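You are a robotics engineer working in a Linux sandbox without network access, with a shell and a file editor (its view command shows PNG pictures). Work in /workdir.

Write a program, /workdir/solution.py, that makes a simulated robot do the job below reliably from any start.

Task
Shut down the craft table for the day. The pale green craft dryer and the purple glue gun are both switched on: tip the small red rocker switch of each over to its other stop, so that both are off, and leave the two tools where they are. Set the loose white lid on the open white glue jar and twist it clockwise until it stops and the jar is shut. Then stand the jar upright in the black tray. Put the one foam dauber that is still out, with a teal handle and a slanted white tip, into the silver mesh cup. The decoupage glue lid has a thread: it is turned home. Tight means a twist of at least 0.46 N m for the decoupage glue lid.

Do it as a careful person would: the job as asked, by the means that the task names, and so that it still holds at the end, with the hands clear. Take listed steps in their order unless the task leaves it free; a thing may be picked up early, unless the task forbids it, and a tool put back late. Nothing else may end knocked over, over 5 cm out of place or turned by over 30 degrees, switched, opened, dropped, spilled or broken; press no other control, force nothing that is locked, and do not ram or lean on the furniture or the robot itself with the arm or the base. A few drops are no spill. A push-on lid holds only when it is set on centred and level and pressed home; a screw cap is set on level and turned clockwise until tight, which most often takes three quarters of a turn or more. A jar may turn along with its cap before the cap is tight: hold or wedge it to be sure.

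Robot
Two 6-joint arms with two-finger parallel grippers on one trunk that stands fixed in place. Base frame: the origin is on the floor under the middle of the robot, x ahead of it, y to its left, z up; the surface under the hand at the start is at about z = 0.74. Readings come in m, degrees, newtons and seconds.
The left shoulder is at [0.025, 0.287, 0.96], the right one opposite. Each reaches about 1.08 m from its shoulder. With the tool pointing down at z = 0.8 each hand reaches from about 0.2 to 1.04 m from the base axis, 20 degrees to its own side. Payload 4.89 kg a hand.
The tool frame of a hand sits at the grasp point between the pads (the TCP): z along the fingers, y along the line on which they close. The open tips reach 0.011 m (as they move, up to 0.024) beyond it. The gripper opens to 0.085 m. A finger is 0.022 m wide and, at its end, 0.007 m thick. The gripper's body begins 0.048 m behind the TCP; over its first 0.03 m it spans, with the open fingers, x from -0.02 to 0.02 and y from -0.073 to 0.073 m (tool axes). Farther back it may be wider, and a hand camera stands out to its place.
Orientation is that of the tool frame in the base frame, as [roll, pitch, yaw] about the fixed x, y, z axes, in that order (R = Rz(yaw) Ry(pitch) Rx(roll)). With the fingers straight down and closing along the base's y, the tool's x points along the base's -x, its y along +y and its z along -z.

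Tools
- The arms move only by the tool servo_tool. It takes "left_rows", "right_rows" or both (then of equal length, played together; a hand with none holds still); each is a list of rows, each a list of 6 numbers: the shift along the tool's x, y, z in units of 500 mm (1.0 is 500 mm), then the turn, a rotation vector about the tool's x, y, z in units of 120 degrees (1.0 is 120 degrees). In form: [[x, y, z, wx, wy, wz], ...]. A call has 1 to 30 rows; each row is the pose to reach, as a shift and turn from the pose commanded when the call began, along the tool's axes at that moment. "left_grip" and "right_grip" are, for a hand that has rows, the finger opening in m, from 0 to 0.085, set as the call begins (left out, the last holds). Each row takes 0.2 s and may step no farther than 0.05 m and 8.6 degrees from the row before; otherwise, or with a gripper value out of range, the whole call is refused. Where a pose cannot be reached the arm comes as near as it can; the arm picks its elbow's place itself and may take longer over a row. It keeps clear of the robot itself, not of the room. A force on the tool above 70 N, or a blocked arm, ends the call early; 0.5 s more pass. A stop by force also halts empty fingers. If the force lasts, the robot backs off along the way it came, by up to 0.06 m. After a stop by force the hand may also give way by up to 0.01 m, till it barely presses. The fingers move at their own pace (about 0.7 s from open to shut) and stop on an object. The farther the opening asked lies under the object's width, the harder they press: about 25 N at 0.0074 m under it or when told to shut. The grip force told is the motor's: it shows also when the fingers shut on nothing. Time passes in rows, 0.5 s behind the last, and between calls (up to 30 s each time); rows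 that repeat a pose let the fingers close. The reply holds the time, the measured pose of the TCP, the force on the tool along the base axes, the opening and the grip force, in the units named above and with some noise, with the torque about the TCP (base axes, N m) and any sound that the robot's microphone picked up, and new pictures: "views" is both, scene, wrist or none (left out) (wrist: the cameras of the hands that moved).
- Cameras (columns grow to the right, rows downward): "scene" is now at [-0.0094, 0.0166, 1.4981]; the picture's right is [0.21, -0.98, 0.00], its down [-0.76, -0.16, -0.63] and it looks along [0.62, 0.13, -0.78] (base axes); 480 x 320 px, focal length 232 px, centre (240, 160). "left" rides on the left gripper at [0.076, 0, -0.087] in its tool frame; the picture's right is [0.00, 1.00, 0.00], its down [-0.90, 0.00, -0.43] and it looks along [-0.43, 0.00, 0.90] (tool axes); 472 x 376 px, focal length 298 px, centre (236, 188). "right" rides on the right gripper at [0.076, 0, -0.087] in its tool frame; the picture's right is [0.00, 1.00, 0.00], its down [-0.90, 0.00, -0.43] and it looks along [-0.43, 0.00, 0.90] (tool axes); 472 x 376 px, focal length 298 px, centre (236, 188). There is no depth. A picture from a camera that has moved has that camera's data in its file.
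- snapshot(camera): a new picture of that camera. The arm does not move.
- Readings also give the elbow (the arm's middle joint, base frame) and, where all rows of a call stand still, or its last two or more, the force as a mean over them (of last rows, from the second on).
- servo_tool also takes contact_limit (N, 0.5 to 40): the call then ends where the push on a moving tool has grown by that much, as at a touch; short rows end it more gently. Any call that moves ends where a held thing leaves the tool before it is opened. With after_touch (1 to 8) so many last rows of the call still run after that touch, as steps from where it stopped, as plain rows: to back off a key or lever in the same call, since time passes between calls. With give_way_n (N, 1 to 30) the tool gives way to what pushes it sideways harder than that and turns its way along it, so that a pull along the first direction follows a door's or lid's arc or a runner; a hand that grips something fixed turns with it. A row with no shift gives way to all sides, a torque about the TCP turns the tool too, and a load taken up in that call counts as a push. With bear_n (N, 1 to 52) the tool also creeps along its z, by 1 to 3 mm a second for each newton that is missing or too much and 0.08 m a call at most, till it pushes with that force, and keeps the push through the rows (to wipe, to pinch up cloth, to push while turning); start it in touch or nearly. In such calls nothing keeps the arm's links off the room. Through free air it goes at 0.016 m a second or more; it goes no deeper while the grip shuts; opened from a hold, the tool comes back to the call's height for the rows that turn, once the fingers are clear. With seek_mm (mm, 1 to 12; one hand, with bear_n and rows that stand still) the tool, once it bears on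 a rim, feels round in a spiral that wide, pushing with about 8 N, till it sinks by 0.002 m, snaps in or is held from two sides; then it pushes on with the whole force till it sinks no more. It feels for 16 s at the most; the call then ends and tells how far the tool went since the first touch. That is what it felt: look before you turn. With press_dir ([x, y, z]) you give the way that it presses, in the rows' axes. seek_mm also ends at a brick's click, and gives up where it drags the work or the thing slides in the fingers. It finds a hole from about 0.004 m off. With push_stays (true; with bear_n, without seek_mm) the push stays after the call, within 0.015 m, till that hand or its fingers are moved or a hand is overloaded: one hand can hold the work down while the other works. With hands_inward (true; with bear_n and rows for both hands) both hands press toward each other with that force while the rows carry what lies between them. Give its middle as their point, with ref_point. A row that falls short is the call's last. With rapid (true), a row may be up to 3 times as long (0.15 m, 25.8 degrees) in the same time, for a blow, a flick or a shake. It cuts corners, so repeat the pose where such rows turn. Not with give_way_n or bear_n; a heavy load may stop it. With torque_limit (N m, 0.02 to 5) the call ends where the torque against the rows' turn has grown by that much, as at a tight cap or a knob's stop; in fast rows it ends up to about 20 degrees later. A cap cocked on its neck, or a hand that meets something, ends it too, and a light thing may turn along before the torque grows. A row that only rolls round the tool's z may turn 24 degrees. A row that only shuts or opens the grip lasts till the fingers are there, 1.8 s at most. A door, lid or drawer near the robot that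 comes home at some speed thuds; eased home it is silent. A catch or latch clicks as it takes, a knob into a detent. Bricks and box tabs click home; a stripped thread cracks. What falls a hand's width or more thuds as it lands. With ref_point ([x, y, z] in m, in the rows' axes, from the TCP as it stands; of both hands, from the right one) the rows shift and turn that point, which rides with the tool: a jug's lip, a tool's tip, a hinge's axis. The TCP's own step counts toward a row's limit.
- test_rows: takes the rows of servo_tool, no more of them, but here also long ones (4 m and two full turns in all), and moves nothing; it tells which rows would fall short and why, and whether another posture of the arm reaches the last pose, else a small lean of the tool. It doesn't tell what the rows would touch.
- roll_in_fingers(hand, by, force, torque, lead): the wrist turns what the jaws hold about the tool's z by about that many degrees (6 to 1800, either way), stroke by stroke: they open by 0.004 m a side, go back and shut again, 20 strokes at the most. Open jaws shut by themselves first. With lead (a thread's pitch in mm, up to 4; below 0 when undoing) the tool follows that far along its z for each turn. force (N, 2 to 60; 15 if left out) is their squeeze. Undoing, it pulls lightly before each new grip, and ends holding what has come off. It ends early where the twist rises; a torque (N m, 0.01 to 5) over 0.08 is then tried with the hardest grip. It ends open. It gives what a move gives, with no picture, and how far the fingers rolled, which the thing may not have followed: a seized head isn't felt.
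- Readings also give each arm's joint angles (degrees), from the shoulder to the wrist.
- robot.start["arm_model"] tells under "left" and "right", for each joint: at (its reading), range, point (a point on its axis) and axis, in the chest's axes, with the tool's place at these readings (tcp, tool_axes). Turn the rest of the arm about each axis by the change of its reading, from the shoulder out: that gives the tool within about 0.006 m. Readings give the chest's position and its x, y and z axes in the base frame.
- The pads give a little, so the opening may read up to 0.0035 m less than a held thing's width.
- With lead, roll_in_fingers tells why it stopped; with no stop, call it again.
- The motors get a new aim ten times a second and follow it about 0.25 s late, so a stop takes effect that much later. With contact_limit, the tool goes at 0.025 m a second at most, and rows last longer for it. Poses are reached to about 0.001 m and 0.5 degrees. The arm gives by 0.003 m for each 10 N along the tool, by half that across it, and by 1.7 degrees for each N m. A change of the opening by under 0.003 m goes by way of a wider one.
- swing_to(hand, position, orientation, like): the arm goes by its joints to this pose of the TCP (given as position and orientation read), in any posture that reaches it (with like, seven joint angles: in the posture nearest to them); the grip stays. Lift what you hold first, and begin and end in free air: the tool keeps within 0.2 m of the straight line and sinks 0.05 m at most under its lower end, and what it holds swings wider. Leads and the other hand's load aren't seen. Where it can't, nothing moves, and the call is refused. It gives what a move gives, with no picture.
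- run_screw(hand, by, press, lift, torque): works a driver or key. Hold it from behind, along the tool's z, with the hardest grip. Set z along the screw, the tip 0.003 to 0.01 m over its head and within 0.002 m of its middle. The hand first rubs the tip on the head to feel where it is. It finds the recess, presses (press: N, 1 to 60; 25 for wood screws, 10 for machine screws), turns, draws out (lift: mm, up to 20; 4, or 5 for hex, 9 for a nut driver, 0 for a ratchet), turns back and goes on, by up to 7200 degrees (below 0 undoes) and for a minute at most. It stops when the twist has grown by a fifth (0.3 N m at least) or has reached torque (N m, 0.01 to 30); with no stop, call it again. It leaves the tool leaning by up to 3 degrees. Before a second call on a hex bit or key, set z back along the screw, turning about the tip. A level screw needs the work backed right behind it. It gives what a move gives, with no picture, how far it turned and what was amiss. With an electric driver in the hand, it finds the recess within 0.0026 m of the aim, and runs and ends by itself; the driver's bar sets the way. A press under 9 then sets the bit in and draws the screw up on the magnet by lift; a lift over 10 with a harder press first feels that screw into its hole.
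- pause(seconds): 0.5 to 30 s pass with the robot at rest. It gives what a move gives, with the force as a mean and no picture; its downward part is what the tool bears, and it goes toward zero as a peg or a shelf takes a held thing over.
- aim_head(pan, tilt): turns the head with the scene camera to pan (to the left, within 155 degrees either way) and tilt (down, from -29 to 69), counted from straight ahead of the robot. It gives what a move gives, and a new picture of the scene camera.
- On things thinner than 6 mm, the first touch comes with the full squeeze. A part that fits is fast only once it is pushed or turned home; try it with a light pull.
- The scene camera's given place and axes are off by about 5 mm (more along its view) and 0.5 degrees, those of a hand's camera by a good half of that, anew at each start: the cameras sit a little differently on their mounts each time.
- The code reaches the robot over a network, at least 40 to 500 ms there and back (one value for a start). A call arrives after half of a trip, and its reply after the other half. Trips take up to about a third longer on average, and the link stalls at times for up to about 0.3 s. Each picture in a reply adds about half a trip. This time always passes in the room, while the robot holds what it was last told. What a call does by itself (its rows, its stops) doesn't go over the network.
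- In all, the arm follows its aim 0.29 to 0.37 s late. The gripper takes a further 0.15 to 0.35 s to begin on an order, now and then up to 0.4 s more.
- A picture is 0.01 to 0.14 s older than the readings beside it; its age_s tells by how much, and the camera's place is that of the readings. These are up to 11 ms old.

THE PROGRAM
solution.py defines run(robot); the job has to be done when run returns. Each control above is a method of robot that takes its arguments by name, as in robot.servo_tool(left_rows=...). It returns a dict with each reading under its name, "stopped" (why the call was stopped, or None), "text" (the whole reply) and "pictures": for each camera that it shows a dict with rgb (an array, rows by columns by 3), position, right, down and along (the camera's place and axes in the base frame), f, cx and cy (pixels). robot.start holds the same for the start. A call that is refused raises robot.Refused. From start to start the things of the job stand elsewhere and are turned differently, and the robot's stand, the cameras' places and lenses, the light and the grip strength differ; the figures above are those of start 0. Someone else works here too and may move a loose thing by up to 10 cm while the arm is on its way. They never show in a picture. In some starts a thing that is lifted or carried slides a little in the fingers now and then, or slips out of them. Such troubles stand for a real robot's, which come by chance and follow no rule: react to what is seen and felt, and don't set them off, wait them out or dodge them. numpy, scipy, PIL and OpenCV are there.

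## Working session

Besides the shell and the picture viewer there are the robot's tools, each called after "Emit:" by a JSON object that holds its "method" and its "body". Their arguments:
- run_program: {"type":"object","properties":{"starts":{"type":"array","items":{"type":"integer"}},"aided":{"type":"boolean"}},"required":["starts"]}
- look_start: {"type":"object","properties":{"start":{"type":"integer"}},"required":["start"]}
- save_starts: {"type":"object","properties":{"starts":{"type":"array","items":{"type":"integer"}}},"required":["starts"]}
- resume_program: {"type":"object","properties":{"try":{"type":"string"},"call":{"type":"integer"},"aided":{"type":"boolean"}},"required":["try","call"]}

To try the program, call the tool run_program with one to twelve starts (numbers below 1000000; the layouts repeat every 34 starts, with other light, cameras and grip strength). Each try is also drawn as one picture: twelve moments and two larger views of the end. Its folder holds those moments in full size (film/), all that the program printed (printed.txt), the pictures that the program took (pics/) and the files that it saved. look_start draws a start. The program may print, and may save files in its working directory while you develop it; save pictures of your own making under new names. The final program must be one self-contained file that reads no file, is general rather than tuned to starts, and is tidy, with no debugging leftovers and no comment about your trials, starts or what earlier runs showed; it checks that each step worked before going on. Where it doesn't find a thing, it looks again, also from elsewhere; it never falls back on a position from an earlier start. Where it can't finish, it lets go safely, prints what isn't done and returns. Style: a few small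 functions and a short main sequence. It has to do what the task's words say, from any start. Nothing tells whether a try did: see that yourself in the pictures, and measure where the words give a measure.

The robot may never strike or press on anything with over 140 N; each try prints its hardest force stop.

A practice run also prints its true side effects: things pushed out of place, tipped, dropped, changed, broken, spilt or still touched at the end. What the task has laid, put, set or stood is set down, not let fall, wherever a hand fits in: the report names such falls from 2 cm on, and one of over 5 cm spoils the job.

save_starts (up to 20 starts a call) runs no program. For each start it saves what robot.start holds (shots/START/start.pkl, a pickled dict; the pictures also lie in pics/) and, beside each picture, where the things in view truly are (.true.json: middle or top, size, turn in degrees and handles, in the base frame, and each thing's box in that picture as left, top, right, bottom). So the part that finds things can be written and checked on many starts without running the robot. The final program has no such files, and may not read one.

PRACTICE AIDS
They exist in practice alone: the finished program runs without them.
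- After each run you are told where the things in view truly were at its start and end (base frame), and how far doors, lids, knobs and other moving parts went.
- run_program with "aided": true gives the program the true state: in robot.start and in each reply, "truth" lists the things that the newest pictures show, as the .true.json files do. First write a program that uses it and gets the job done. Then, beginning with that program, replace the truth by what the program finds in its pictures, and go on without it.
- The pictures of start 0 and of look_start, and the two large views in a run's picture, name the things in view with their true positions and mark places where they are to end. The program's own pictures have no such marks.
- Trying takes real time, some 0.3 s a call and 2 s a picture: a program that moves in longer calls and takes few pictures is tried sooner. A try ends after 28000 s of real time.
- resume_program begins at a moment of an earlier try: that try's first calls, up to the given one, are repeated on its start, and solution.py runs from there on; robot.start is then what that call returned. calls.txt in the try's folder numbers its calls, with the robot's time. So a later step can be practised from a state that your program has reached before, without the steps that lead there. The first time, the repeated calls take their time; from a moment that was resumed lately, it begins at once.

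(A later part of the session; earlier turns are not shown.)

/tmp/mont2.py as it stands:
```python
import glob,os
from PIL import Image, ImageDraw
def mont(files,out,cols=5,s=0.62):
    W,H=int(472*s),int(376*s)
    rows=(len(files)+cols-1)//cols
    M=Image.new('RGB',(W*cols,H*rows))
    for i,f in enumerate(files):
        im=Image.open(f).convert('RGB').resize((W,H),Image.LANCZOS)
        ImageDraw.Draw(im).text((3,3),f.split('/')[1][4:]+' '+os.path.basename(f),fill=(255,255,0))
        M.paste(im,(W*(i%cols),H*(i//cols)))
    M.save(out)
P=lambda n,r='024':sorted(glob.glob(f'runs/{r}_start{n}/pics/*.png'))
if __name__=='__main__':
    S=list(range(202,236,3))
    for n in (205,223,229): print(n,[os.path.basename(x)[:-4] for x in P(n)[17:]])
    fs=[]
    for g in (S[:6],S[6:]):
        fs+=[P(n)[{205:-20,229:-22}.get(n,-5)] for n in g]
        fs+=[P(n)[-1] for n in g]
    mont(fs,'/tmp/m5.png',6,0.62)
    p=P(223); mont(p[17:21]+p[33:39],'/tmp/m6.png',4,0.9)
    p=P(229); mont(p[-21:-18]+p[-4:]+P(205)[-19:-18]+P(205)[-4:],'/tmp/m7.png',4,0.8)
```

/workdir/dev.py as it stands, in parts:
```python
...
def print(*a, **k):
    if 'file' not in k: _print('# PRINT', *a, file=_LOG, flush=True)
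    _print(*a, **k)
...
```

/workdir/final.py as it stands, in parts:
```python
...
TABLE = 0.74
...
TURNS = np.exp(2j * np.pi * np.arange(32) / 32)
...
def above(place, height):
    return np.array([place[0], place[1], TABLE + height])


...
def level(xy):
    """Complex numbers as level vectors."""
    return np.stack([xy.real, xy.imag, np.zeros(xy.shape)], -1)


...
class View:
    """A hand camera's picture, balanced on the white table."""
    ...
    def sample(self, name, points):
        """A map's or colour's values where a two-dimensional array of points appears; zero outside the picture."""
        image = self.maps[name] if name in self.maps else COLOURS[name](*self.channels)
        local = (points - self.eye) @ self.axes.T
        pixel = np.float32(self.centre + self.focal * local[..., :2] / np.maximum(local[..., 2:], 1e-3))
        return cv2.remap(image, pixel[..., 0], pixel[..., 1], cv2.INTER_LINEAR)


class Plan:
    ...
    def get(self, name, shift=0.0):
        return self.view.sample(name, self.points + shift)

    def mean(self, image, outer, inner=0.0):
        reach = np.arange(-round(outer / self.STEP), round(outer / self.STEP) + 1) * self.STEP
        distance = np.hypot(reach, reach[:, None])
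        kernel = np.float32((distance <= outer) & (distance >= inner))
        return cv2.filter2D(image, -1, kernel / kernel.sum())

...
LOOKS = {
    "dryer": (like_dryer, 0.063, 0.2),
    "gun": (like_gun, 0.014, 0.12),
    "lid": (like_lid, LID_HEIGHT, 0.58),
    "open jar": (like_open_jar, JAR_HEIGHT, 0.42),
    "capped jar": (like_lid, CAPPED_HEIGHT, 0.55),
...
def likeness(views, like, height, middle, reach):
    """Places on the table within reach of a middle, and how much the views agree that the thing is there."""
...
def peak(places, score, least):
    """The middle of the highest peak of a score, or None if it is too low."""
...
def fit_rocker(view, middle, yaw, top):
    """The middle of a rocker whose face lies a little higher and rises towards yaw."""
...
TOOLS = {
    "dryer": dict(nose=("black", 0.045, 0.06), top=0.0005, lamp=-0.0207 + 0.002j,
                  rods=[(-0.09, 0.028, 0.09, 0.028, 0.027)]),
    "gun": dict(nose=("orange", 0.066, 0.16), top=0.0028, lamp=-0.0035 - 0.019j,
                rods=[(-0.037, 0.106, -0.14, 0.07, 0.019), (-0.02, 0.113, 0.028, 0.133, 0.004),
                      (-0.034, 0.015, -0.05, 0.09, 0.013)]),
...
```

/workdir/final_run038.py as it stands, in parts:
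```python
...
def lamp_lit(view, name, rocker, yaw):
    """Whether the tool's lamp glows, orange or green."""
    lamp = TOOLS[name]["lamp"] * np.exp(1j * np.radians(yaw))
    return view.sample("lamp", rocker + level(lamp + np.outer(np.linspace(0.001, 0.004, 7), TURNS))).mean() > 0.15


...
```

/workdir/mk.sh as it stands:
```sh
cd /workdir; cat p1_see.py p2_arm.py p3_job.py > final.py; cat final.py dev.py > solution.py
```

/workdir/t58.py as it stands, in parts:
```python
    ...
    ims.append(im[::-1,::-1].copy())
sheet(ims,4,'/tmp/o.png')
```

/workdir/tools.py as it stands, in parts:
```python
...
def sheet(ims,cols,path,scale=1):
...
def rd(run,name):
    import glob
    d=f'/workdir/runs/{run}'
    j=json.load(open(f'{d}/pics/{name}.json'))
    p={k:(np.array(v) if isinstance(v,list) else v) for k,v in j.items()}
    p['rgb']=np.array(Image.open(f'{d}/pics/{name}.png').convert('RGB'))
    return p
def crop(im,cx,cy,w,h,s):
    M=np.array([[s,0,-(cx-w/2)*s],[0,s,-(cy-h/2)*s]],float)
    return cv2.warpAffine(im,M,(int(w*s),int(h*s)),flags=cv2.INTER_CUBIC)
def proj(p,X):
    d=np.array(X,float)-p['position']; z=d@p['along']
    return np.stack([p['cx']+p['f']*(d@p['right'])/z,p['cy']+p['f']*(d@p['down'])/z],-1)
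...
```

View /tmp/m5.png

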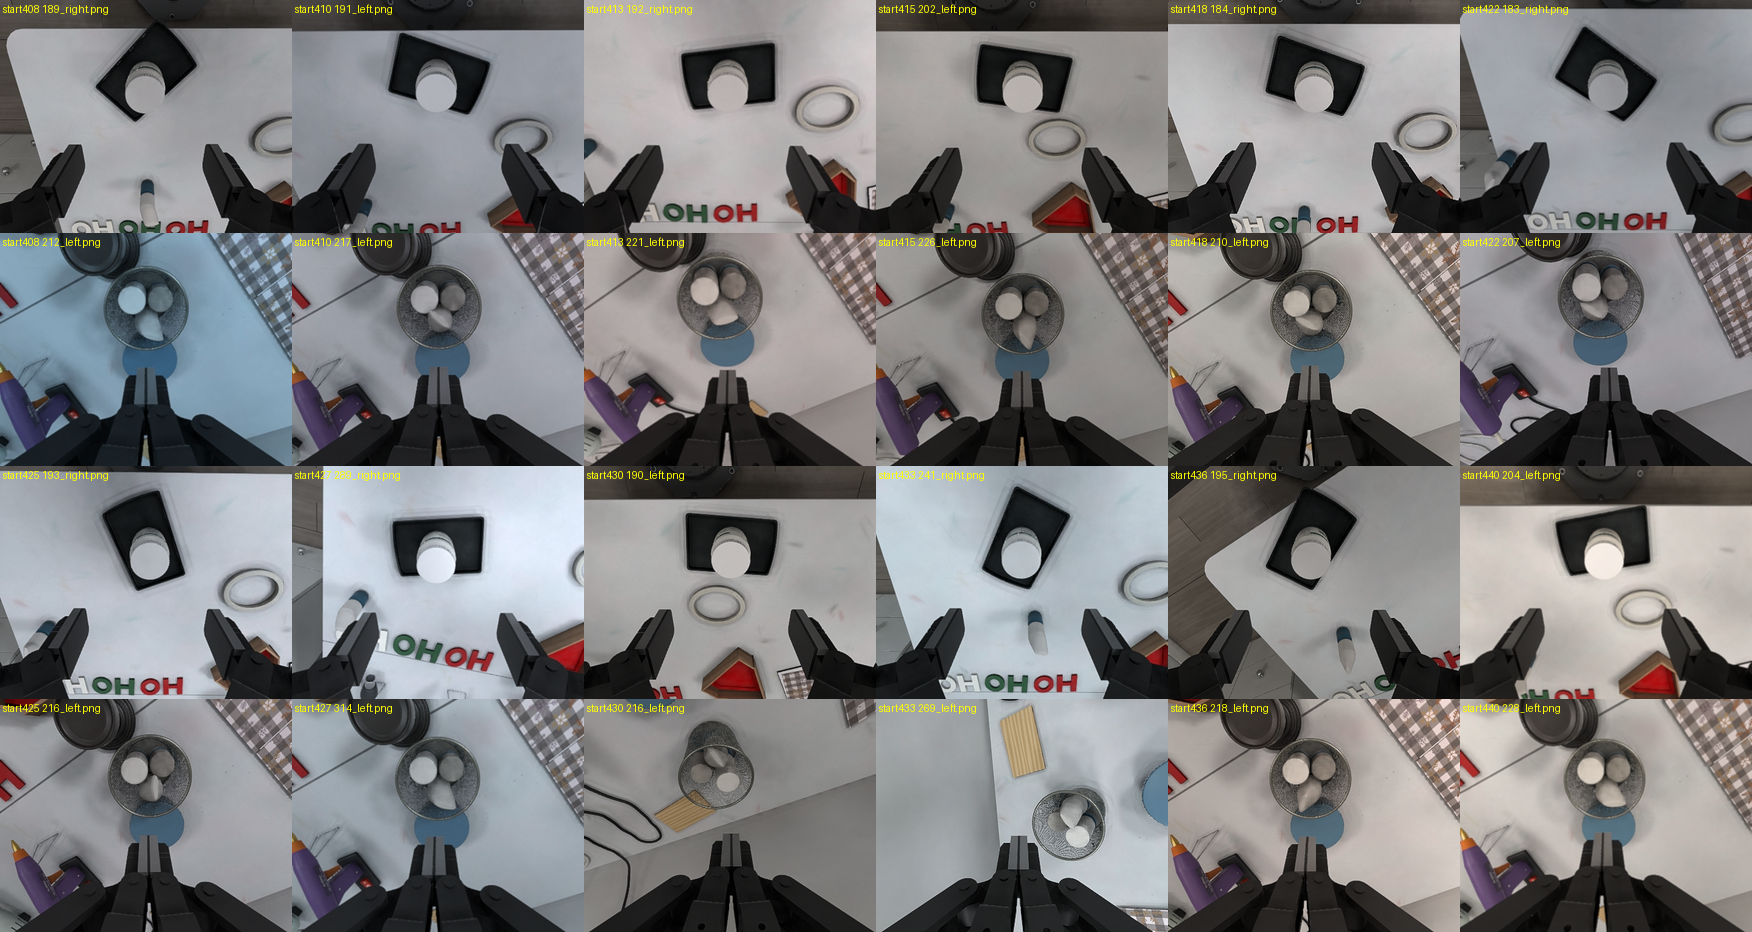

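```bash
cd /workdir; cat > t59.py <<'EOF'
from tools import *
from final import *
ims=[]
for run,rock,names in (('038_start427',[.969,.145,.754],['065_left','076_left','119_left','129_left','171_left','180_left']),
                       ('038_start433',[.969,-.005,.754],['064_left','075_left','120_right','130_right'])):
    for n in names:
        q=rd(run,n); v=View(q); r=fit_rocker(v,np.array(rock),0,TOOLS['gun']['top'])
        lamp=TOOLS['gun']['lamp']; pts=r+level(lamp+np.outer(np.linspace(0.001,0.004,7),TURNS))
        print(run,n,r.round(4),'lamp %.2f'%v.sample('lamp',pts).mean(), 'rgb',[round(float(cv2.remap(c,*np.float32(proj(q,pts)-.5).transpose(2,0,1),1).mean()),2) for c in v.channels])
        uv=proj(q,r); im=crop(q['rgb'],uv[0],uv[1],100,100,3)
        for p in proj(q,pts[-1]): cv2.circle(im,tuple(int(x) for x in (p-.5-uv+50)*3),0,(0,255,255),1)
        cv2.putText(im,run[-3:]+' '+n,(5,15),0,.5,(255,255,0),1); ims.append(im)
sheet(ims,6,'/tmp/o.png')
EOF
python3 t59.py
```

```text
038_start427 065_left [0.965  0.1476 0.754 ] lamp 1.00 rgb [1.46, 1.04, 0.91]
038_start427 076_left [0.9655 0.1475 0.754 ] lamp 0.20 rgb [0.75, 0.65, 0.65]
038_start427 119_left [0.9657 0.1476 0.754 ] lamp 0.17 rgb [0.7, 0.59, 0.58]
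038_start427 129_left [0.9658 0.1486 0.754 ] lamp 0.25 rgb [0.7, 0.55, 0.54]
038_start427 171_left [0.9657 0.1488 0.754 ] lamp 0.18 rgb [0.68, 0.54, 0.53]
038_start427 180_left [0.9657 0.1478 0.754 ] lamp 0.11 rgb [0.66, 0.56, 0.55]
038_start433 064_left [ 0.971  -0.0101  0.754 ] lamp 0.96 rgb [1.32, 1.07, 0.97]
038_start433 075_left [ 0.9707 -0.0084  0.754 ] lamp 0.26 rgb [0.69, 0.52, 0.51]
038_start433 120_right [ 0.9683 -0.0063  0.754 ] lamp 0.00 rgb [0.35, 0.33, 0.33]
038_start433 130_right [ 0.9683 -0.0058  0.754 ] lamp 0.00 rgb [0.37, 0.35, 0.35]
```

View /tmp/o.png

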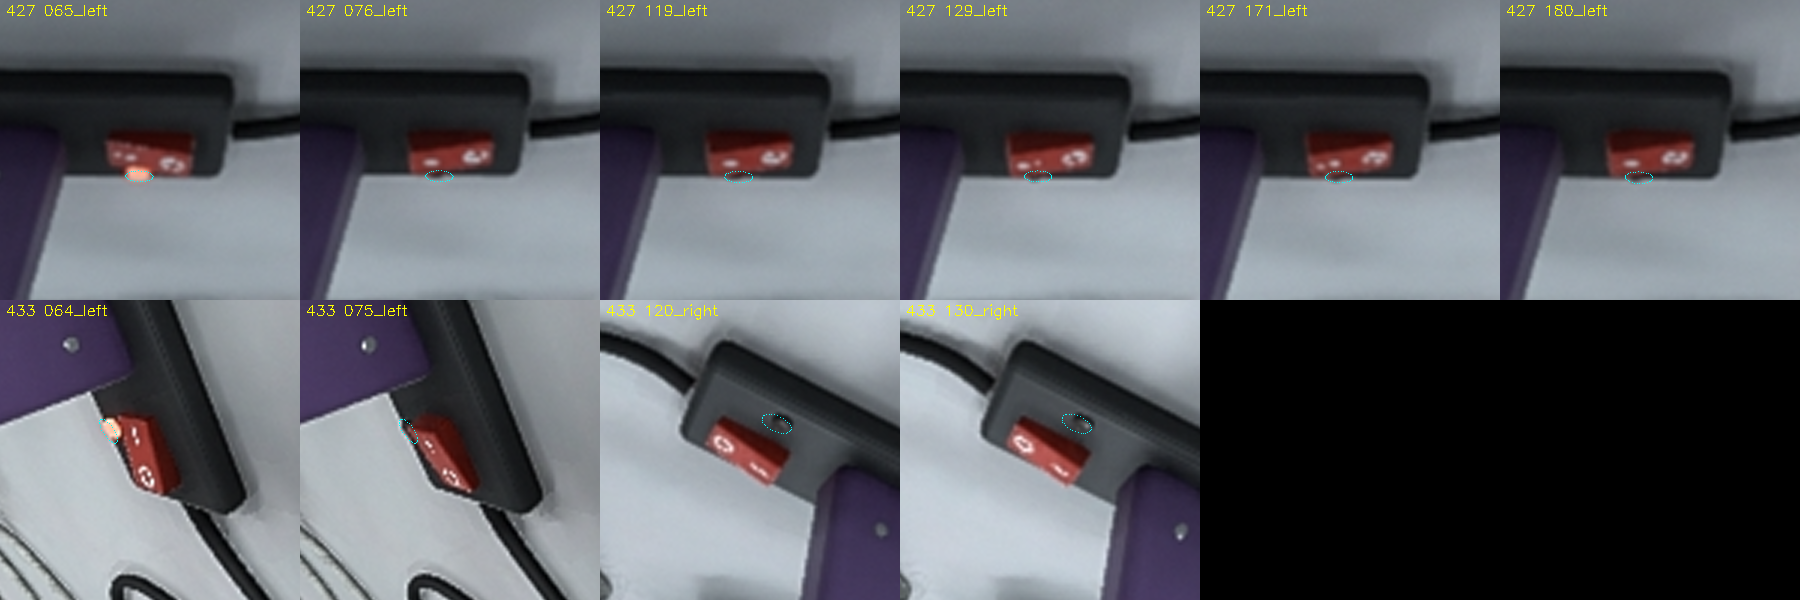

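```bash
cd /workdir; cat > t60.py <<'EOF'
import glob,os,sys
from tools import *
from final import *
res={'dryer':[],'gun':[]}
for run in sorted(r for r in os.listdir('runs') if r[:3] in ('023','024','025','026','038')):
    fs=sorted(os.path.basename(f)[:-4] for f in glob.glob(f'runs/{run}/pics/*.png') if '/000_' not in f)[14:18]
    for name,pair,h,yaw in (('dryer',fs[:2],0.063,7),('gun',fs[2:],0.014,0)):
        vs=[View(rd(run,n)) for n in pair]
        q=rd(run,pair[0]); c=q['position']+q['along']*(TABLE+h-q['position'][2])/q['along'][2]
        places,score=likeness(vs[:1],LOOKS[name][0],h,c,0.12); p=peak(places,score,0.03)
        if p is None: print('skip',run,name); continue
        r=fit_rocker(vs[0],above(p,h),yaw,TOOLS[name]['top'])
        pts=r+level(TOOLS[name]['lamp']*np.exp(1j*np.radians(yaw))+np.outer(np.linspace(0.001,0.004,7),TURNS))
        res[name].append((*[round(float(v.sample('lamp',pts).mean()),2) for v in vs],run,pair[0]))
for k,v in res.items():
    print(k,len(v)); print(' lowest lit',sorted(v)[:6]); print(' highest unlit',sorted(v,key=lambda x:-x[1])[:6])
EOF
time python3 t60.py
```

```text
skip 023_start25 gun
skip 023_start31 gun
skip 023_start32 gun
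skip 024_start202 gun
skip 024_start220 gun
skip 024_start223 gun
skip 024_start226 gun
skip 025_start90 gun
skip 026_start309 gun
skip 026_start311 gun
skip 026_start320 gun
skip 026_start331 gun
skip 038_start413 gun
skip 038_start422 gun
skip 038_start427 gun
skip 038_start430 gun
skip 038_start433 gun
skip 038_start440 gun
dryer 50
 lowest lit [(0.74, 0.0, '024_start229', '047_right'), (0.76, 0.0, '026_start314', '044_right'), (0.76, 0.0, '026_start317', '047_right'), (0.77, 0.0, '026_start326', '045_right'), (0.77, 0.0, '038_start410', '046_right'), (0.78, 0.0, '024_start214', '046_right')]
 highest unlit [(0.8, 0.0, '023_start24', '045_right'), (0.79, 0.0, '023_start25', '046_right'), (0.84, 0.0, '023_start26', '050_right'), (0.84, 0.0, '023_start27', '045_right'), (0.82, 0.0, '023_start28', '045_right'), (0.83, 0.0, '023_start29', '045_right')]
gun 32
 lowest lit [(0.67, 0.0, '023_start28', '066_right'), (0.67, 0.0, '024_start205', '065_right'), (0.71, 0.0, '026_start336', '065_right'), (0.71, 0.0, '038_start436', '068_right'), (0.73, 0.0, '023_start27', '064_right'), (0.73, 0.0, '026_start314', '063_right')]
 highest unlit [(0.97, 0.03, '024_start229', '063_left'), (0.92, 0.0, '023_start24', '062_left'), (0.89, 0.0, '023_start26', '069_left'), (0.73, 0.0, '023_start27', '064_right'), (0.67, 0.0, '023_start28', '066_right'), (0.89, 0.0, '023_start29', '064_left')]
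real	0m6.405s
user	0m5.965s
sys	0m0.183s
```

```bash
cd /workdir; cat > t61.py <<'EOF'
import glob,os,sys
from tools import *
from final import *
res=[]
for run in sorted(r for r in os.listdir('runs') if r[:3] in ('023','024','025','026','038')):
    fs=sorted(os.path.basename(f)[:-4] for f in glob.glob(f'runs/{run}/pics/*.png') if '/000_' not in f)
    sv=[View(rd(run,n)) for n in fs[:14]]; vs=[View(rd(run,n)) for n in fs[16:18]]
    places,score=likeness(sv,like_gun,0.014,np.array([.98,.03,0]),0.18); p=peak(places,score,0.05)
    r=fit_rocker(vs[0],above(p,0.014),0,TOOLS['gun']['top'])
    pts=r+level(TOOLS['gun']['lamp']+np.outer(np.linspace(0.001,0.004,7),TURNS))
    res.append((*[round(float(v.sample('lamp',pts).mean()),2) for v in vs],run,fs[16]))
print(len(res)); print(' lowest lit',sorted(res)[:8]); print(' highest unlit',sorted(res,key=lambda x:-x[1])[:12])
EOF
time python3 t61.py
```

```text
50
 lowest lit [(0.67, 0.0, '023_start28', '066_right'), (0.67, 0.0, '024_start205', '065_right'), (0.7, 0.0, '026_start336', '065_right'), (0.7, 0.0, '038_start436', '068_right'), (0.73, 0.0, '023_start27', '064_right'), (0.74, 0.0, '026_start314', '063_right'), (0.75, 0.0, '026_start306', '063_right'), (0.75, 0.0, '038_start408', '065_right')]
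 highest unlit [(0.98, 0.27, '024_start223', '069_left'), (1.0, 0.22, '038_start427', '065_left'), (0.96, 0.22, '038_start433', '064_left'), (0.96, 0.13, '026_start331', '066_left'), (0.93, 0.11, '038_start430', '061_left'), (0.95, 0.07, '025_start90', '065_left'), (0.94, 0.05, '024_start229', '063_left'), (0.97, 0.04, '023_start31', '070_left'), (0.93, 0.04, '024_start226', '065_left'), (0.92, 0.0, '023_start24', '062_left'), (0.93, 0.0, '023_start25', '063_left'), (0.89, 0.0, '023_start26', '069_left')]
real	0m28.557s
user	0m27.197s
sys	0m0.328s
```

```bash
cd /workdir; sed -i 's/TURNS))).mean() > 0.15/TURNS))).mean() > 0.42/' p3_job.py; sh mk.sh; cp final.py solution.py; cp final.py final_run039.py; diff final_run038.py solution.py; grep -c "_log\|SABOT" solution.py
```

```text
697c697
<     return view.sample("lamp", rocker + level(lamp + np.outer(np.linspace(0.001, 0.004, 7), TURNS))).mean() > 0.15
---
>     return view.sample("lamp", rocker + level(lamp + np.outer(np.linspace(0.001, 0.004, 7), TURNS))).mean() > 0.42
0
```

Emit:
{"method": "run_program", "body": {"starts": [477,479,480,482,485,488,492,495,497,501,503,506]}}

```text
start 477: the program ran to its end; ended at 514 s after 224 calls; force stops 0; side effects: none; picture: runs/039_start477/film.png
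truly, at the start (base frame, m): craft dryer switch middle [0.946, -0.226, 0.801], turned to 10.0 degrees (shut -10.0, open 10.0); glue gun switch middle [1.019, -0.005, 0.753], turned to 10.0 degrees (shut -10.0, open 10.0); decoupage glue jar middle [0.548, -0.188, 0.788], turned -48.0 degrees; black drip tray top [0.355, -0.088, 0.743], turned -95.0 degrees; chisel foam dauber middle [0.617, -0.324, 0.76], turned 103.0 degrees; mesh pen cup middle [0.868, 0.239, 0.792], turned -90.0 degrees; chisel foam dauber head middle [0.618, -0.328, 0.803]; masking tape roll middle [0.47, 0.15, 0.746], turned -90.0 degrees; house-shaped wooden box middle [0.693, 0.211, 0.758], turned -130.0 degrees; red house plaque middle [0.689, 0.207, 0.749], turned -130.0 degrees; decoupage glue lid middle [0.66, -0.02, 0.747], turned -90.0 degrees; white o letter middle [0.764, -0.301, 0.743], turned -94.0 degrees; black candle holder middle [0.788, 0.22, 0.799], turned -90.0 degrees; white h letter middle [0.76, -0.241, 0.743], turned -87.0 degrees; plywood gift tag middle [0.931, -0.655, 0.952], turned -88.0 degrees; red h letter middle [0.76, 0.015, 0.743], turned -86.0 degrees
truly, at the end (base frame, m): decoupage glue jar middle [0.355, -0.087, 0.792], turned -49.0 degrees; black drip tray top [0.355, -0.088, 0.743], turned -95.0 degrees; chisel foam dauber middle [0.888, 0.222, 0.764], turned 76.0 degrees; mesh pen cup middle [0.872, 0.236, 0.792], turned -90.0 degrees; decoupage glue lid middle [0.355, -0.087, 0.836], turned -82.0 degrees
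truly, parts that move: craft dryer switch turns from -10 (shut) to 10 (open) degrees: 10 at the start, -10 to 10 on the way, -10 at the end; glue gun switch turns from -10 (shut) to 10 (open) degrees: 10 at the start, -10 to 10 on the way, -10 at the end; glue stick in the gun slides from 0 (shut) to 48 (open) mm: 0 at the start, 0 to 0 on the way, 0 at the end; glue gun trigger turns from 0 (shut) to 16 (open) degrees: -0 at the start, -0 to -0 on the way, -0 at the end
All done.

start 479: the program ran to its end; ended at 436 s after 186 calls; force stops 0; side effects: none; picture: runs/039_start479/film.png
truly, at the start (base frame, m): craft dryer switch middle [0.896, -0.276, 0.801], turned to 10.0 degrees (shut -10.0, open 10.0); glue gun switch middle [0.969, -0.055, 0.753], turned to 10.0 degrees (shut -10.0, open 10.0); decoupage glue jar middle [0.607, -0.24, 0.788], turned -98.0 degrees; black drip tray top [0.345, -0.133, 0.743], turned 25.0 degrees; chisel foam dauber middle [0.496, -0.001, 0.76], turned -16.0 degrees; mesh pen cup middle [0.818, 0.189, 0.792], turned -90.0 degrees; chisel foam dauber head middle [0.493, 0.0, 0.803]; white h letter middle [0.71, -0.291, 0.743], turned -87.0 degrees; white o letter middle [0.714, -0.351, 0.743], turned -94.0 degrees; house-shaped wooden box middle [0.643, 0.161, 0.758], turned -130.0 degrees; red house plaque middle [0.639, 0.157, 0.749], turned -130.0 degrees; green o letter middle [0.71, -0.223, 0.743], turned -84.0 degrees; black candle holder middle [0.737, 0.17, 0.799], turned -90.0 degrees; masking tape roll middle [0.42, 0.1, 0.746], turned -90.0 degrees; green h letter middle [0.714, -0.163, 0.743], turned -92.0 degrees; round foam dauber head middle [0.802, 0.178, 0.804]
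truly, at the end (base frame, m): decoupage glue jar middle [0.342, -0.137, 0.792], turned -100.0 degrees; black drip tray top [0.345, -0.133, 0.743], turned 25.0 degrees; chisel foam dauber middle [0.835, 0.175, 0.764], turned -52.0 degrees; mesh pen cup middle [0.82, 0.186, 0.792], turned -91.0 degrees; decoupage glue lid middle [0.342, -0.137, 0.836], turned -82.0 degrees
truly, parts that move: craft dryer switch turns from -10 (shut) to 10 (open) degrees: 10 at the start, -10 to 10 on the way, -10 at the end; glue gun switch turns from -10 (shut) to 10 (open) degrees: 10 at the start, -10 to 10 on the way, -10 at the end; glue gun trigger turns from 0 (shut) to 16 (open) degrees: -0 at the start, -0 to -0 on the way, -0 at the end; glue stick in the gun slides from 0 (shut) to 48 (open) mm: 0 at the start, 0 to 0 on the way, 0 at the end
All done.

start 480: the program ran to its end; ended at 443 s after 182 calls; force stops 0; side effects: none; picture: runs/039_start480/film.png
truly, at the start (base frame, m): craft dryer switch middle [0.946, -0.226, 0.801], turned to 10.0 degrees (shut -10.0, open 10.0); glue gun switch middle [1.019, -0.005, 0.753], turned to 10.0 degrees (shut -10.0, open 10.0); decoupage glue jar middle [0.519, -0.197, 0.788], turned 22.0 degrees; black drip tray top [0.388, 0.014, 0.743], turned 96.0 degrees; chisel foam dauber middle [0.519, -0.328, 0.76], turned 87.0 degrees; mesh pen cup middle [0.868, 0.239, 0.792], turned -90.0 degrees; chisel foam dauber head middle [0.519, -0.332, 0.803]; masking tape roll middle [0.47, 0.15, 0.746], turned -90.0 degrees; house-shaped wooden box middle [0.693, 0.211, 0.758], turned -130.0 degrees; red house plaque middle [0.689, 0.207, 0.749], turned -130.0 degrees; black candle holder middle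 [0.787, 0.22, 0.799], turned -90.0 degrees; black drip tray middle [0.389, 0.014, 0.748], turned 96.0 degrees; decoupage glue lid middle [0.66, -0.02, 0.747], turned -90.0 degrees; white o letter middle [0.764, -0.301, 0.743], turned -94.0 degrees; round foam dauber head middle [0.852, 0.228, 0.804]; white h letter middle [0.76, -0.241, 0.743], turned -87.0 degrees
truly, at the end (base frame, m): glue gun switch middle [1.019, -0.005, 0.753], turned to -10.0 degrees (shut -10.0, open 10.0); decoupage glue jar middle [0.388, 0.014, 0.792], turned 24.0 degrees; chisel foam dauber middle [0.889, 0.23, 0.764], turned 145.0 degrees; mesh pen cup middle [0.872, 0.238, 0.792], turned -90.0 degrees
truly, parts that move: craft dryer switch turns from -10 (shut) to 10 (open) degrees: 10 at the start, -10 to 10 on the way, -10 at the end; glue gun switch turns from -10 (shut) to 10 (open) degrees: 10 at the start, -10 to 10 on the way, -10 at the end; glue stick in the gun slides from 0 (shut) to 48 (open) mm: 0 at the start, 0 to 0 on the way, 0 at the end; glue gun trigger turns from 0 (shut) to 16 (open) degrees: -0 at the start, -0 to -0 on the way, -0 at the end
All done.

start 482: the program ran to its end; ended at 398 s after 185 calls; force stops 0; side effects: none; picture: runs/039_start482/film.png
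truly, at the start (base frame, m): craft dryer switch middle [0.896, -0.176, 0.801], turned to 10.0 degrees (shut -10.0, open 10.0); glue gun switch middle [0.969, 0.045, 0.753], turned to 10.0 degrees (shut -10.0, open 10.0); decoupage glue jar middle [0.507, 0.052, 0.788], turned 134.0 degrees; black drip tray top [0.367, 0.002, 0.743], turned 4.0 degrees; chisel foam dauber middle [0.514, -0.097, 0.76], turned 156.0 degrees; mesh pen cup middle [0.818, 0.289, 0.792], turned -90.0 degrees; black candle holder middle [0.738, 0.27, 0.799], turned -90.0 degrees; round foam dauber head middle [0.802, 0.278, 0.804]; short foam dauber head middle [0.817, 0.308, 0.793]; long gingham paper middle [0.739, 0.468, 0.745]; short foam dauber middle [0.817, 0.308, 0.758], turned -90.0 degrees; round foam dauber middle [0.802, 0.278, 0.759], turned -90.0 degrees; house-shaped wooden box middle [0.643, 0.261, 0.758], turned -130.0 degrees; red house plaque middle [0.639, 0.257, 0.749], turned -130.0 degrees; long sign board middle [0.821, 0.497, 0.742], turned -70.0 degrees; paste tub lid middle [0.907, 0.25, 0.779], turned 60.0 degrees
truly, at the end (base frame, m): glue gun switch middle [0.969, 0.045, 0.753], turned to -10.0 degrees (shut -10.0, open 10.0); decoupage glue jar middle [0.366, 0.003, 0.792], turned 130.0 degrees; chisel foam dauber middle [0.838, 0.274, 0.764], turned 120.0 degrees; mesh pen cup middle [0.822, 0.286, 0.792], turned -91.0 degrees; masking tape roll middle [0.42, 0.2, 0.746], turned -90.0 degrees
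truly, parts that move: craft dryer switch turns from -10 (shut) to 10 (open) degrees: 10 at the start, -10 to 10 on the way, -10 at the end; glue gun switch turns from -10 (shut) to 10 (open) degrees: 10 at the start, -10 to 10 on the way, -10 at the end; glue stick in the gun slides from 0 (shut) to 48 (open) mm: 0 at the start, 0 to 0 on the way, 0 at the end; glue gun trigger turns from 0 (shut) to 16 (open) degrees: -0 at the start, -0 to -0 on the way, -0 at the end
All done.

start 485: the program ran to its end; ended at 460 s after 184 calls; force stops 0; side effects: none; picture: runs/039_start485/film.png
truly, at the start (base frame, m): craft dryer switch middle [0.896, -0.176, 0.801], turned to 10.0 degrees (shut -10.0, open 10.0); decoupage glue jar middle [0.563, -0.15, 0.788], turned 18.0 degrees; black drip tray top [0.3, -0.075, 0.743], turned 149.0 degrees; chisel foam dauber middle [0.521, -0.08, 0.76], turned -44.0 degrees; mesh pen cup middle [0.818, 0.289, 0.792], turned -90.0 degrees; black candle holder middle [0.738, 0.27, 0.799], turned -90.0 degrees; round foam dauber head middle [0.802, 0.278, 0.804]; house-shaped wooden box middle [0.643, 0.261, 0.758], turned -130.0 degrees; red house plaque middle [0.639, 0.257, 0.749], turned -130.0 degrees; short foam dauber head middle [0.817, 0.308, 0.793]; short foam dauber middle [0.817, 0.308, 0.758], turned -90.0 degrees; chisel foam dauber head middle [0.519, -0.077, 0.803]; paste tub lid middle [0.907, 0.25, 0.779], turned 60.0 degrees; long gingham paper middle [0.739, 0.468, 0.745]; white o letter middle [0.714, -0.251, 0.743], turned -94.0 degrees; red h letter middle [0.71, 0.065, 0.743], turned -86.0 degrees
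truly, at the end (base frame, m): glue gun switch middle [0.969, 0.045, 0.753], turned to -10.0 degrees (shut -10.0, open 10.0); decoupage glue jar middle [0.3, -0.074, 0.792], turned 10.0 degrees; chisel foam dauber middle [0.841, 0.282, 0.764], turned -70.0 degrees; mesh pen cup middle [0.822, 0.288, 0.792], turned -90.0 degrees; masking tape roll middle [0.42, 0.2, 0.746], turned -90.0 degrees; decoupage glue lid middle [0.3, -0.074, 0.836], turned -89.0 degrees
truly, parts that move: craft dryer switch turns from -10 (shut) to 10 (open) degrees: 10 at the start, -10 to 10 on the way, -10 at the end; glue gun trigger turns from 0 (shut) to 16 (open) degrees: -0 at the start, -0 to -0 on the way, -0 at the end; glue gun switch turns from -10 (shut) to 10 (open) degrees: 10 at the start, -10 to 10 on the way, -10 at the end; glue stick in the gun slides from 0 (shut) to 48 (open) mm: 0 at the start, 0 to 0 on the way, 0 at the end
All done.

start 488: the program ran to its end; ended at 446 s after 185 calls; force stops 0; side effects: none; picture: runs/039_start488/film.png
truly, at the start (base frame, m): craft dryer switch middle [0.896, -0.226, 0.801], turned to 10.0 degrees (shut -10.0, open 10.0); glue gun switch middle [0.969, -0.005, 0.753], turned to 10.0 degrees (shut -10.0, open 10.0); decoupage glue jar middle [0.498, -0.062, 0.788], turned -70.0 degrees; black drip tray top [0.324, -0.087, 0.743], turned -129.0 degrees; chisel foam dauber middle [0.54, -0.308, 0.76], turned 112.0 degrees; mesh pen cup middle [0.818, 0.239, 0.792], turned -90.0 degrees; house-shaped wooden box middle [0.643, 0.211, 0.758], turned -130.0 degrees; red house plaque middle [0.639, 0.207, 0.749], turned -130.0 degrees; masking tape roll middle [0.42, 0.15, 0.746], turned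 -90.0 degrees; black candle holder middle [0.738, 0.22, 0.799], turned -90.0 degrees; chisel foam dauber head middle [0.541, -0.312, 0.803]; decoupage glue lid middle [0.61, -0.02, 0.747], turned -90.0 degrees; round foam dauber head middle [0.802, 0.228, 0.804]; red h letter middle [0.71, 0.015, 0.743], turned -86.0 degrees; short foam dauber head middle [0.817, 0.258, 0.793]; round foam dauber middle [0.802, 0.228, 0.759], turned -90.0 degrees
truly, at the end (base frame, m): decoupage glue jar middle [0.32, -0.089, 0.792], turned -75.0 degrees; black drip tray top [0.324, -0.087, 0.743], turned -129.0 degrees; chisel foam dauber middle [0.836, 0.222, 0.764], turned 32.0 degrees; mesh pen cup middle [0.822, 0.237, 0.792], turned -90.0 degrees; decoupage glue lid middle [0.32, -0.089, 0.836], turned -87.0 degrees; masking tape roll middle [0.42, 0.15, 0.746], turned -90.0 degrees
truly, parts that move: craft dryer switch turns from -10 (shut) to 10 (open) degrees: 10 at the start, -10 to 10 on the way, -10 at the end; glue gun switch turns from -10 (shut) to 10 (open) degrees: 10 at the start, -10 to 10 on the way, -10 at the end; glue stick in the gun slides from 0 (shut) to 48 (open) mm: 0 at the start, 0 to 0 on the way, 0 at the end; glue gun trigger turns from 0 (shut) to 16 (open) degrees: -0 at the start, -0 to -0 on the way, -0 at the end
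All done.

start 492: the program ran to its end; ended at 378 s after 177 calls; force stops 0; side effects: none; picture: runs/039_start492/film.png
truly, at the start (base frame, m): craft dryer switch middle [0.946, -0.276, 0.801], turned to 10.0 degrees (shut -10.0, open 10.0); glue gun switch middle [1.019, -0.055, 0.753], turned to 10.0 degrees (shut -10.0, open 10.0); decoupage glue jar middle [0.616, -0.229, 0.788], turned -60.0 degrees; black drip tray top [0.426, -0.169, 0.743], turned -99.0 degrees; chisel foam dauber middle [0.529, -0.287, 0.76], turned 41.0 degrees; mesh pen cup middle [0.868, 0.189, 0.792], turned -90.0 degrees; masking tape roll middle [0.47, 0.1, 0.746], turned -90.0 degrees; chisel foam dauber head middle [0.526, -0.289, 0.803]; house-shaped wooden box middle [0.693, 0.161, 0.758], turned -130.0 degrees; red house plaque middle [0.689, 0.157, 0.749], turned -130.0 degrees; black candle holder middle [0.787, 0.17, 0.799], turned -90.0 degrees; decoupage glue lid middle [0.66, -0.07, 0.747], turned -90.0 degrees; round foam dauber head middle [0.852, 0.178, 0.804]; red h letter middle [0.76, -0.035, 0.743], turned -86.0 degrees; short foam dauber head middle [0.867, 0.208, 0.793]; white o letter middle [0.764, -0.351, 0.743], turned -94.0 degrees
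truly, at the end (base frame, m): glue gun switch middle [1.019, -0.055, 0.753], turned to -10.0 degrees (shut -10.0, open 10.0); decoupage glue jar middle [0.423, -0.172, 0.792], turned -59.0 degrees; chisel foam dauber middle [0.884, 0.172, 0.765], turned 3.0 degrees; mesh pen cup middle [0.871, 0.184, 0.792], turned -94.0 degrees; decoupage glue lid middle [0.423, -0.172, 0.836], turned -82.0 degrees; black drip tray middle [0.424, -0.169, 0.748], turned -99.0 degrees
truly, parts that move: craft dryer switch turns from -10 (shut) to 10 (open) degrees: 10 at the start, -10 to 10 on the way, -10 at the end; glue gun switch turns from -10 (shut) to 10 (open) degrees: 10 at the start, -10 to 10 on the way, -10 at the end; glue gun trigger turns from 0 (shut) to 16 (open) degrees: -0 at the start, -0 to -0 on the way, -0 at the end; glue stick in the gun slides from 0 (shut) to 48 (open) mm: 0 at the start, 0 to 0 on the way, 0 at the end
All done.

start 495: the program ran to its end; ended at 404 s after 183 calls; force stops 0; side effects: none; picture: runs/039_start495/film.png
truly, at the start (base frame, m): craft dryer switch middle [0.896, -0.076, 0.801], turned to 10.0 degrees (shut -10.0, open 10.0); glue gun switch middle [0.969, 0.145, 0.753], turned to 10.0 degrees (shut -10.0, open 10.0); decoupage glue jar middle [0.628, -0.038, 0.788], turned 0.0 degrees; black drip tray top [0.464, -0.005, 0.743], turned 18.0 degrees; chisel foam dauber middle [0.603, -0.131, 0.76], turned -135.0 degrees; mesh pen cup middle [0.818, 0.389, 0.792], turned -90.0 degrees; chisel foam dauber head middle [0.606, -0.129, 0.803]; black candle holder middle [0.738, 0.37, 0.799], turned -90.0 degrees; house-shaped wooden box middle [0.643, 0.361, 0.758], turned -130.0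 degrees; red house plaque middle [0.639, 0.357, 0.749], turned -130.0 degrees; round foam dauber head middle [0.802, 0.378, 0.804]; short foam dauber head middle [0.817, 0.408, 0.793]; decoupage glue lid middle [0.61, 0.13, 0.747], turned -90.0 degrees; masking tape roll middle [0.42, 0.3, 0.746], turned -90.0 degrees; plywood gift tag middle [0.881, -0.505, 0.952], turned -88.0 degrees; red h letter middle [0.71, 0.165, 0.743], turned -86.0 degrees
truly, at the end (base frame, m): decoupage glue jar middle [0.462, -0.009, 0.792], turned -3.0 degrees; chisel foam dauber middle [0.837, 0.375, 0.764], turned -170.0 degrees; mesh pen cup middle [0.819, 0.386, 0.792], turned -93.0 degrees; masking tape roll middle [0.42, 0.3, 0.746], turned -90.0 degrees; house-shaped wooden box middle [0.643, 0.361, 0.758], turned -130.0 degrees; red house plaque middle [0.639, 0.357, 0.749], turned -130.0 degrees
truly, parts that move: craft dryer switch turns from -10 (shut) to 10 (open) degrees: 10 at the start, -10 to 10 on the way, -10 at the end; glue gun switch turns from -10 (shut) to 10 (open) degrees: 10 at the start, -10 to 10 on the way, -10 at the end; glue gun trigger turns from 0 (shut) to 16 (open) degrees: -0 at the start, -0 to -0 on the way, -0 at the end; glue stick in the gun slides from 0 (shut) to 48 (open) mm: 0 at the start, 0 to 0 on the way, 0 at the end; top left craft chest drawer slides from 0 (shut) to 343 (open) mm: 0 at the start, 0 to 0 on the way, 0 at the end
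All done.

start 497: the program ran to its end; ended at 394 s after 177 calls; force stops 0; side effects: none; picture: runs/039_start497/film.png
truly, at the start (base frame, m): craft dryer switch middle [0.896, -0.226, 0.801], turned to 10.0 degrees (shut -10.0, open 10.0); glue gun switch middle [0.969, -0.005, 0.753], turned to 10.0 degrees (shut -10.0, open 10.0); decoupage glue jar middle [0.524, -0.011, 0.788], turned 60.0 degrees; black drip tray top [0.441, -0.14, 0.743], turned -69.0 degrees; chisel foam dauber middle [0.549, -0.321, 0.76], turned 148.0 degrees; mesh pen cup middle [0.818, 0.239, 0.792], turned -90.0 degrees; chisel foam dauber head middle [0.552, -0.323, 0.803]; house-shaped wooden box middle [0.643, 0.211, 0.758], turned -130.0 degrees; red house plaque middle [0.639, 0.207, 0.749], turned -130.0 degrees; masking tape roll middle [0.42, 0.15, 0.746], turned -90.0 degrees; black candle holder middle [0.738, 0.22, 0.799], turned -90.0 degrees; round foam dauber head middle [0.802, 0.228, 0.804]; white o letter middle [0.714, -0.301, 0.743], turned -94.0 degrees; decoupage glue lid middle [0.61, -0.02, 0.747], turned -90.0 degrees
truly, at the end (base frame, m): glue gun switch middle [0.969, -0.005, 0.753], turned to -10.0 degrees (shut -10.0, open 10.0); decoupage glue jar middle [0.437, -0.138, 0.792], turned 60.0 degrees; black drip tray top [0.441, -0.14, 0.743], turned -69.0 degrees; chisel foam dauber middle [0.839, 0.23, 0.764], turned -170.0 degrees; mesh pen cup middle [0.82, 0.237, 0.792], turned -92.0 degrees; decoupage glue lid middle [0.437, -0.138, 0.836], turned -80.0 degrees; masking tape roll middle [0.42, 0.15, 0.746], turned -90.0 degrees
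truly, parts that move: craft dryer switch turns from -10 (shut) to 10 (open) degrees: 10 at the start, -10 to 10 on the way, -10 at the end; glue gun switch turns from -10 (shut) to 10 (open) degrees: 10 at the start, -10 to 10 on the way, -10 at the end; glue stick in the gun slides from 0 (shut) to 48 (open) mm: 0 at the start, 0 to 0 on the way, 0 at the end; glue gun trigger turns from 0 (shut) to 16 (open) degrees: -0 at the start, -0 to -0 on the way, -0 at the end
All done.

start 501: the program ran to its end; ended at 402 s after 179 calls; force stops 0; side effects: none; picture: runs/039_start501/film.png
truly, at the start (base frame, m): craft dryer switch middle [0.896, -0.226, 0.801], turned to 10.0 degrees (shut -10.0, open 10.0); decoupage glue jar middle [0.546, -0.2, 0.788], turned -132.0 degrees; black drip tray top [0.341, -0.1, 0.743], turned 65.0 degrees; chisel foam dauber middle [0.499, -0.075, 0.76], turned -148.0 degrees; mesh pen cup middle [1.038, 0.237, 0.792], turned -174.0 degrees; black candle holder middle [0.738, 0.22, 0.799], turned -90.0 degrees; white o letter middle [0.714, -0.301, 0.743], turned -94.0 degrees; house-shaped wooden box middle [0.643, 0.211, 0.758], turned -130.0 degrees; white h letter middle [0.71, -0.241, 0.743], turned -87.0 degrees; red house plaque middle [0.639, 0.207, 0.749], turned -130.0 degrees; green o letter middle [0.71, -0.173, 0.743], turned -84.0 degrees; chisel foam dauber head middle [0.502, -0.073, 0.803]; green h letter middle [0.714, -0.113, 0.743], turned -92.0 degrees; craft dryer middle [0.899, -0.225, 0.77], turned -177.0 degrees; masking tape roll middle [0.42, 0.15, 0.746], turned -90.0 degrees; long gingham paper middle [0.739, 0.418, 0.745]
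truly, at the end (base frame, m): decoupage glue jar middle [0.34, -0.105, 0.792], turned -131.0 degrees; black drip tray top [0.341, -0.1, 0.743], turned 65.0 degrees; chisel foam dauber middle [1.035, 0.215, 0.764], turned -76.0 degrees; mesh pen cup middle [1.037, 0.236, 0.792], turned -176.0 degrees; decoupage glue lid middle [0.34, -0.105, 0.836], turned -79.0 degrees; masking tape roll middle [0.42, 0.15, 0.746], turned -90.0 degrees
truly, parts that move: craft dryer switch turns from -10 (shut) to 10 (open) degrees: 10 at the start, -10 to 10 on the way, -10 at the end; glue gun trigger turns from 0 (shut) to 16 (open) degrees: -0 at the start, -0 to -0 on the way, -0 at the end; glue gun switch turns from -10 (shut) to 10 (open) degrees: 10 at the start, -10 to 10 on the way, -10 at the end; glue stick in the gun slides from 0 (shut) to 48 (open) mm: 0 at the start, 0 to 0 on the way, 0 at the end
All done.

start 503: the program ran to its end; ended at 437 s after 190 calls; force stops 0; side effects: none; picture: runs/039_start503/film.png
truly, at the start (base frame, m): craft dryer switch middle [0.946, -0.226, 0.801], turned to 10.0 degrees (shut -10.0, open 10.0); glue gun switch middle [1.019, -0.005, 0.753], turned to 10.0 degrees (shut -10.0, open 10.0); decoupage glue jar middle [0.516, 0.014, 0.788], turned -97.0 degrees; black drip tray top [0.367, -0.101, 0.743], turned 122.0 degrees; chisel foam dauber middle [0.566, -0.297, 0.76], turned 69.0 degrees; mesh pen cup middle [0.868, 0.239, 0.792], turned -90.0 degrees; chisel foam dauber head middle [0.564, -0.3, 0.803]; masking tape roll middle [0.47, 0.15, 0.746], turned -90.0 degrees; house-shaped wooden box middle [0.693, 0.211, 0.758], turned -130.0 degrees; white h letter middle [0.76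, -0.241, 0.743], turned -87.0 degrees; white o letter middle [0.764, -0.301, 0.743], turned -94.0 degrees; red house plaque middle [0.689, 0.207, 0.749], turned -130.0 degrees; green o letter middle [0.76, -0.173, 0.743], turned -84.0 degrees; black candle holder middle [0.788, 0.22, 0.799], turned -90.0 degrees; green h letter middle [0.764, -0.113, 0.743], turned -92.0 degrees; decoupage glue lid middle [0.66, -0.02, 0.747], turned -90.0 degrees
truly, at the end (base frame, m): glue gun switch middle [1.019, -0.005, 0.753], turned to -10.0 degrees (shut -10.0, open 10.0); decoupage glue jar middle [0.369, -0.099, 0.792], turned -102.0 degrees; black drip tray top [0.367, -0.101, 0.743], turned 122.0 degrees; chisel foam dauber middle [0.888, 0.231, 0.764], turned 27.0 degrees; mesh pen cup middle [0.872, 0.24, 0.792], turned -89.0 degrees; decoupage glue lid middle [0.369, -0.099, 0.836], turned -89.0 degrees
truly, parts that move: craft dryer switch turns from -10 (shut) to 10 (open) degrees: 10 at the start, -10 to 10 on the way, -10 at the end; glue gun switch turns from -10 (shut) to 10 (open) degrees: 10 at the start, -10 to 10 on the way, -10 at the end; glue stick in the gun slides from 0 (shut) to 48 (open) mm: 0 at the start, 0 to 0 on the way, 0 at the end; glue gun trigger turns from 0 (shut) to 16 (open) degrees: -0 at the start, -0 to -0 on the way, -0 at the end
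All done.

start 506: the program ran to its end; ended at 436 s after 189 calls; force stops 0; side effects: none; picture: runs/039_start506/film.png
truly, at the start (base frame, m): craft dryer switch middle [0.946, -0.226, 0.801], turned to 10.0 degrees (shut -10.0, open 10.0); glue gun switch middle [1.019, -0.005, 0.753], turned to 10.0 degrees (shut -10.0, open 10.0); decoupage glue jar middle [0.529, -0.253, 0.788], turned 174.0 degrees; black drip tray top [0.399, -0.023, 0.743], turned -120.0 degrees; chisel foam dauber middle [0.673, -0.221, 0.76], turned -169.0 degrees; mesh pen cup middle [0.868, 0.239, 0.792], turned -90.0 degrees; masking tape roll middle [0.47, 0.15, 0.746], turned -90.0 degrees; house-shaped wooden box middle [0.693, 0.211, 0.758], turned -130.0 degrees; red house plaque middle [0.689, 0.207, 0.749], turned -130.0 degrees; chisel foam dauber head middle [0.677, -0.221, 0.803]; decoupage glue lid middle [0.66, -0.02, 0.747], turned -90.0 degrees; black candle holder middle [0.787, 0.22, 0.799], turned -90.0 degrees; black drip tray middle [0.398, -0.022, 0.748], turned -120.0 degrees; red h letter middle [0.76, 0.015, 0.743], turned -86.0 degrees; round foam dauber head middle [0.852, 0.228, 0.804]
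truly, at the end (base frame, m): glue gun switch middle [1.018, -0.004, 0.753], turned to -10.0 degrees (shut -10.0, open 10.0); decoupage glue jar middle [0.395, -0.025, 0.792], turned 175.0 degrees; chisel foam dauber middle [0.884, 0.22, 0.764], turned 154.0 degrees; mesh pen cup middle [0.87, 0.235, 0.792], turned -95.0 degrees
truly, parts that move: craft dryer switch turns from -10 (shut) to 10 (open) degrees: 10 at the start, -10 to 10 on the way, -10 at the end; glue gun switch turns from -10 (shut) to 10 (open) degrees: 10 at the start, -10 to 10 on the way, -10 at the end; glue stick in the gun slides from 0 (shut) to 48 (open) mm: 0 at the start, 0 to 0 on the way, 0 at the end; glue gun trigger turns from 0 (shut) to 16 (open) degrees: -0 at the start, -0 to -0 on the way, -0 at the end
All done.
```

```bash
cd /workdir; cmp final.py solution.py && cmp runs/039_start506/solution.py solution.py && echo "solution.py is the tested one"; cat runs/039_start*/printed.txt | sort | uniq -c; python3 - <<'EOF'
import sys,os; sys.path.insert(0,'/tmp')
from mont2 import *
S=[477,479,480,482,485,488,492,495,497,501,503,506]
fs=[]
for g in (S[:6],S[6:]):
    fs+=[P(n,'039')[{501:-6,477:-20}.get(n,-5)] for n in g]
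    fs+=[P(n,'039')[-1] for n in g]
mont(fs,'/tmp/m5.png',6,0.62)
print([os.path.basename(x)[:-4] for x in P(477,'039')[17:]])
EOF
```

```text
solution.py is the tested one
     12 All done.
['045_right', '057_right', '065_right', '076_right', '084_right', '090_right', '098_right', '108_right', '112_right', '163_right', '167_right', '181_right', '185_right', '191_right', '206_left', '208_left', '210_left', '212_left', '214_left', '216_left', '218_left', '222_right', '224_right', '226_right', '228_right', '230_right', '233_right', '235_right', '240_left', '243_left', '253_left', '260_left']
```

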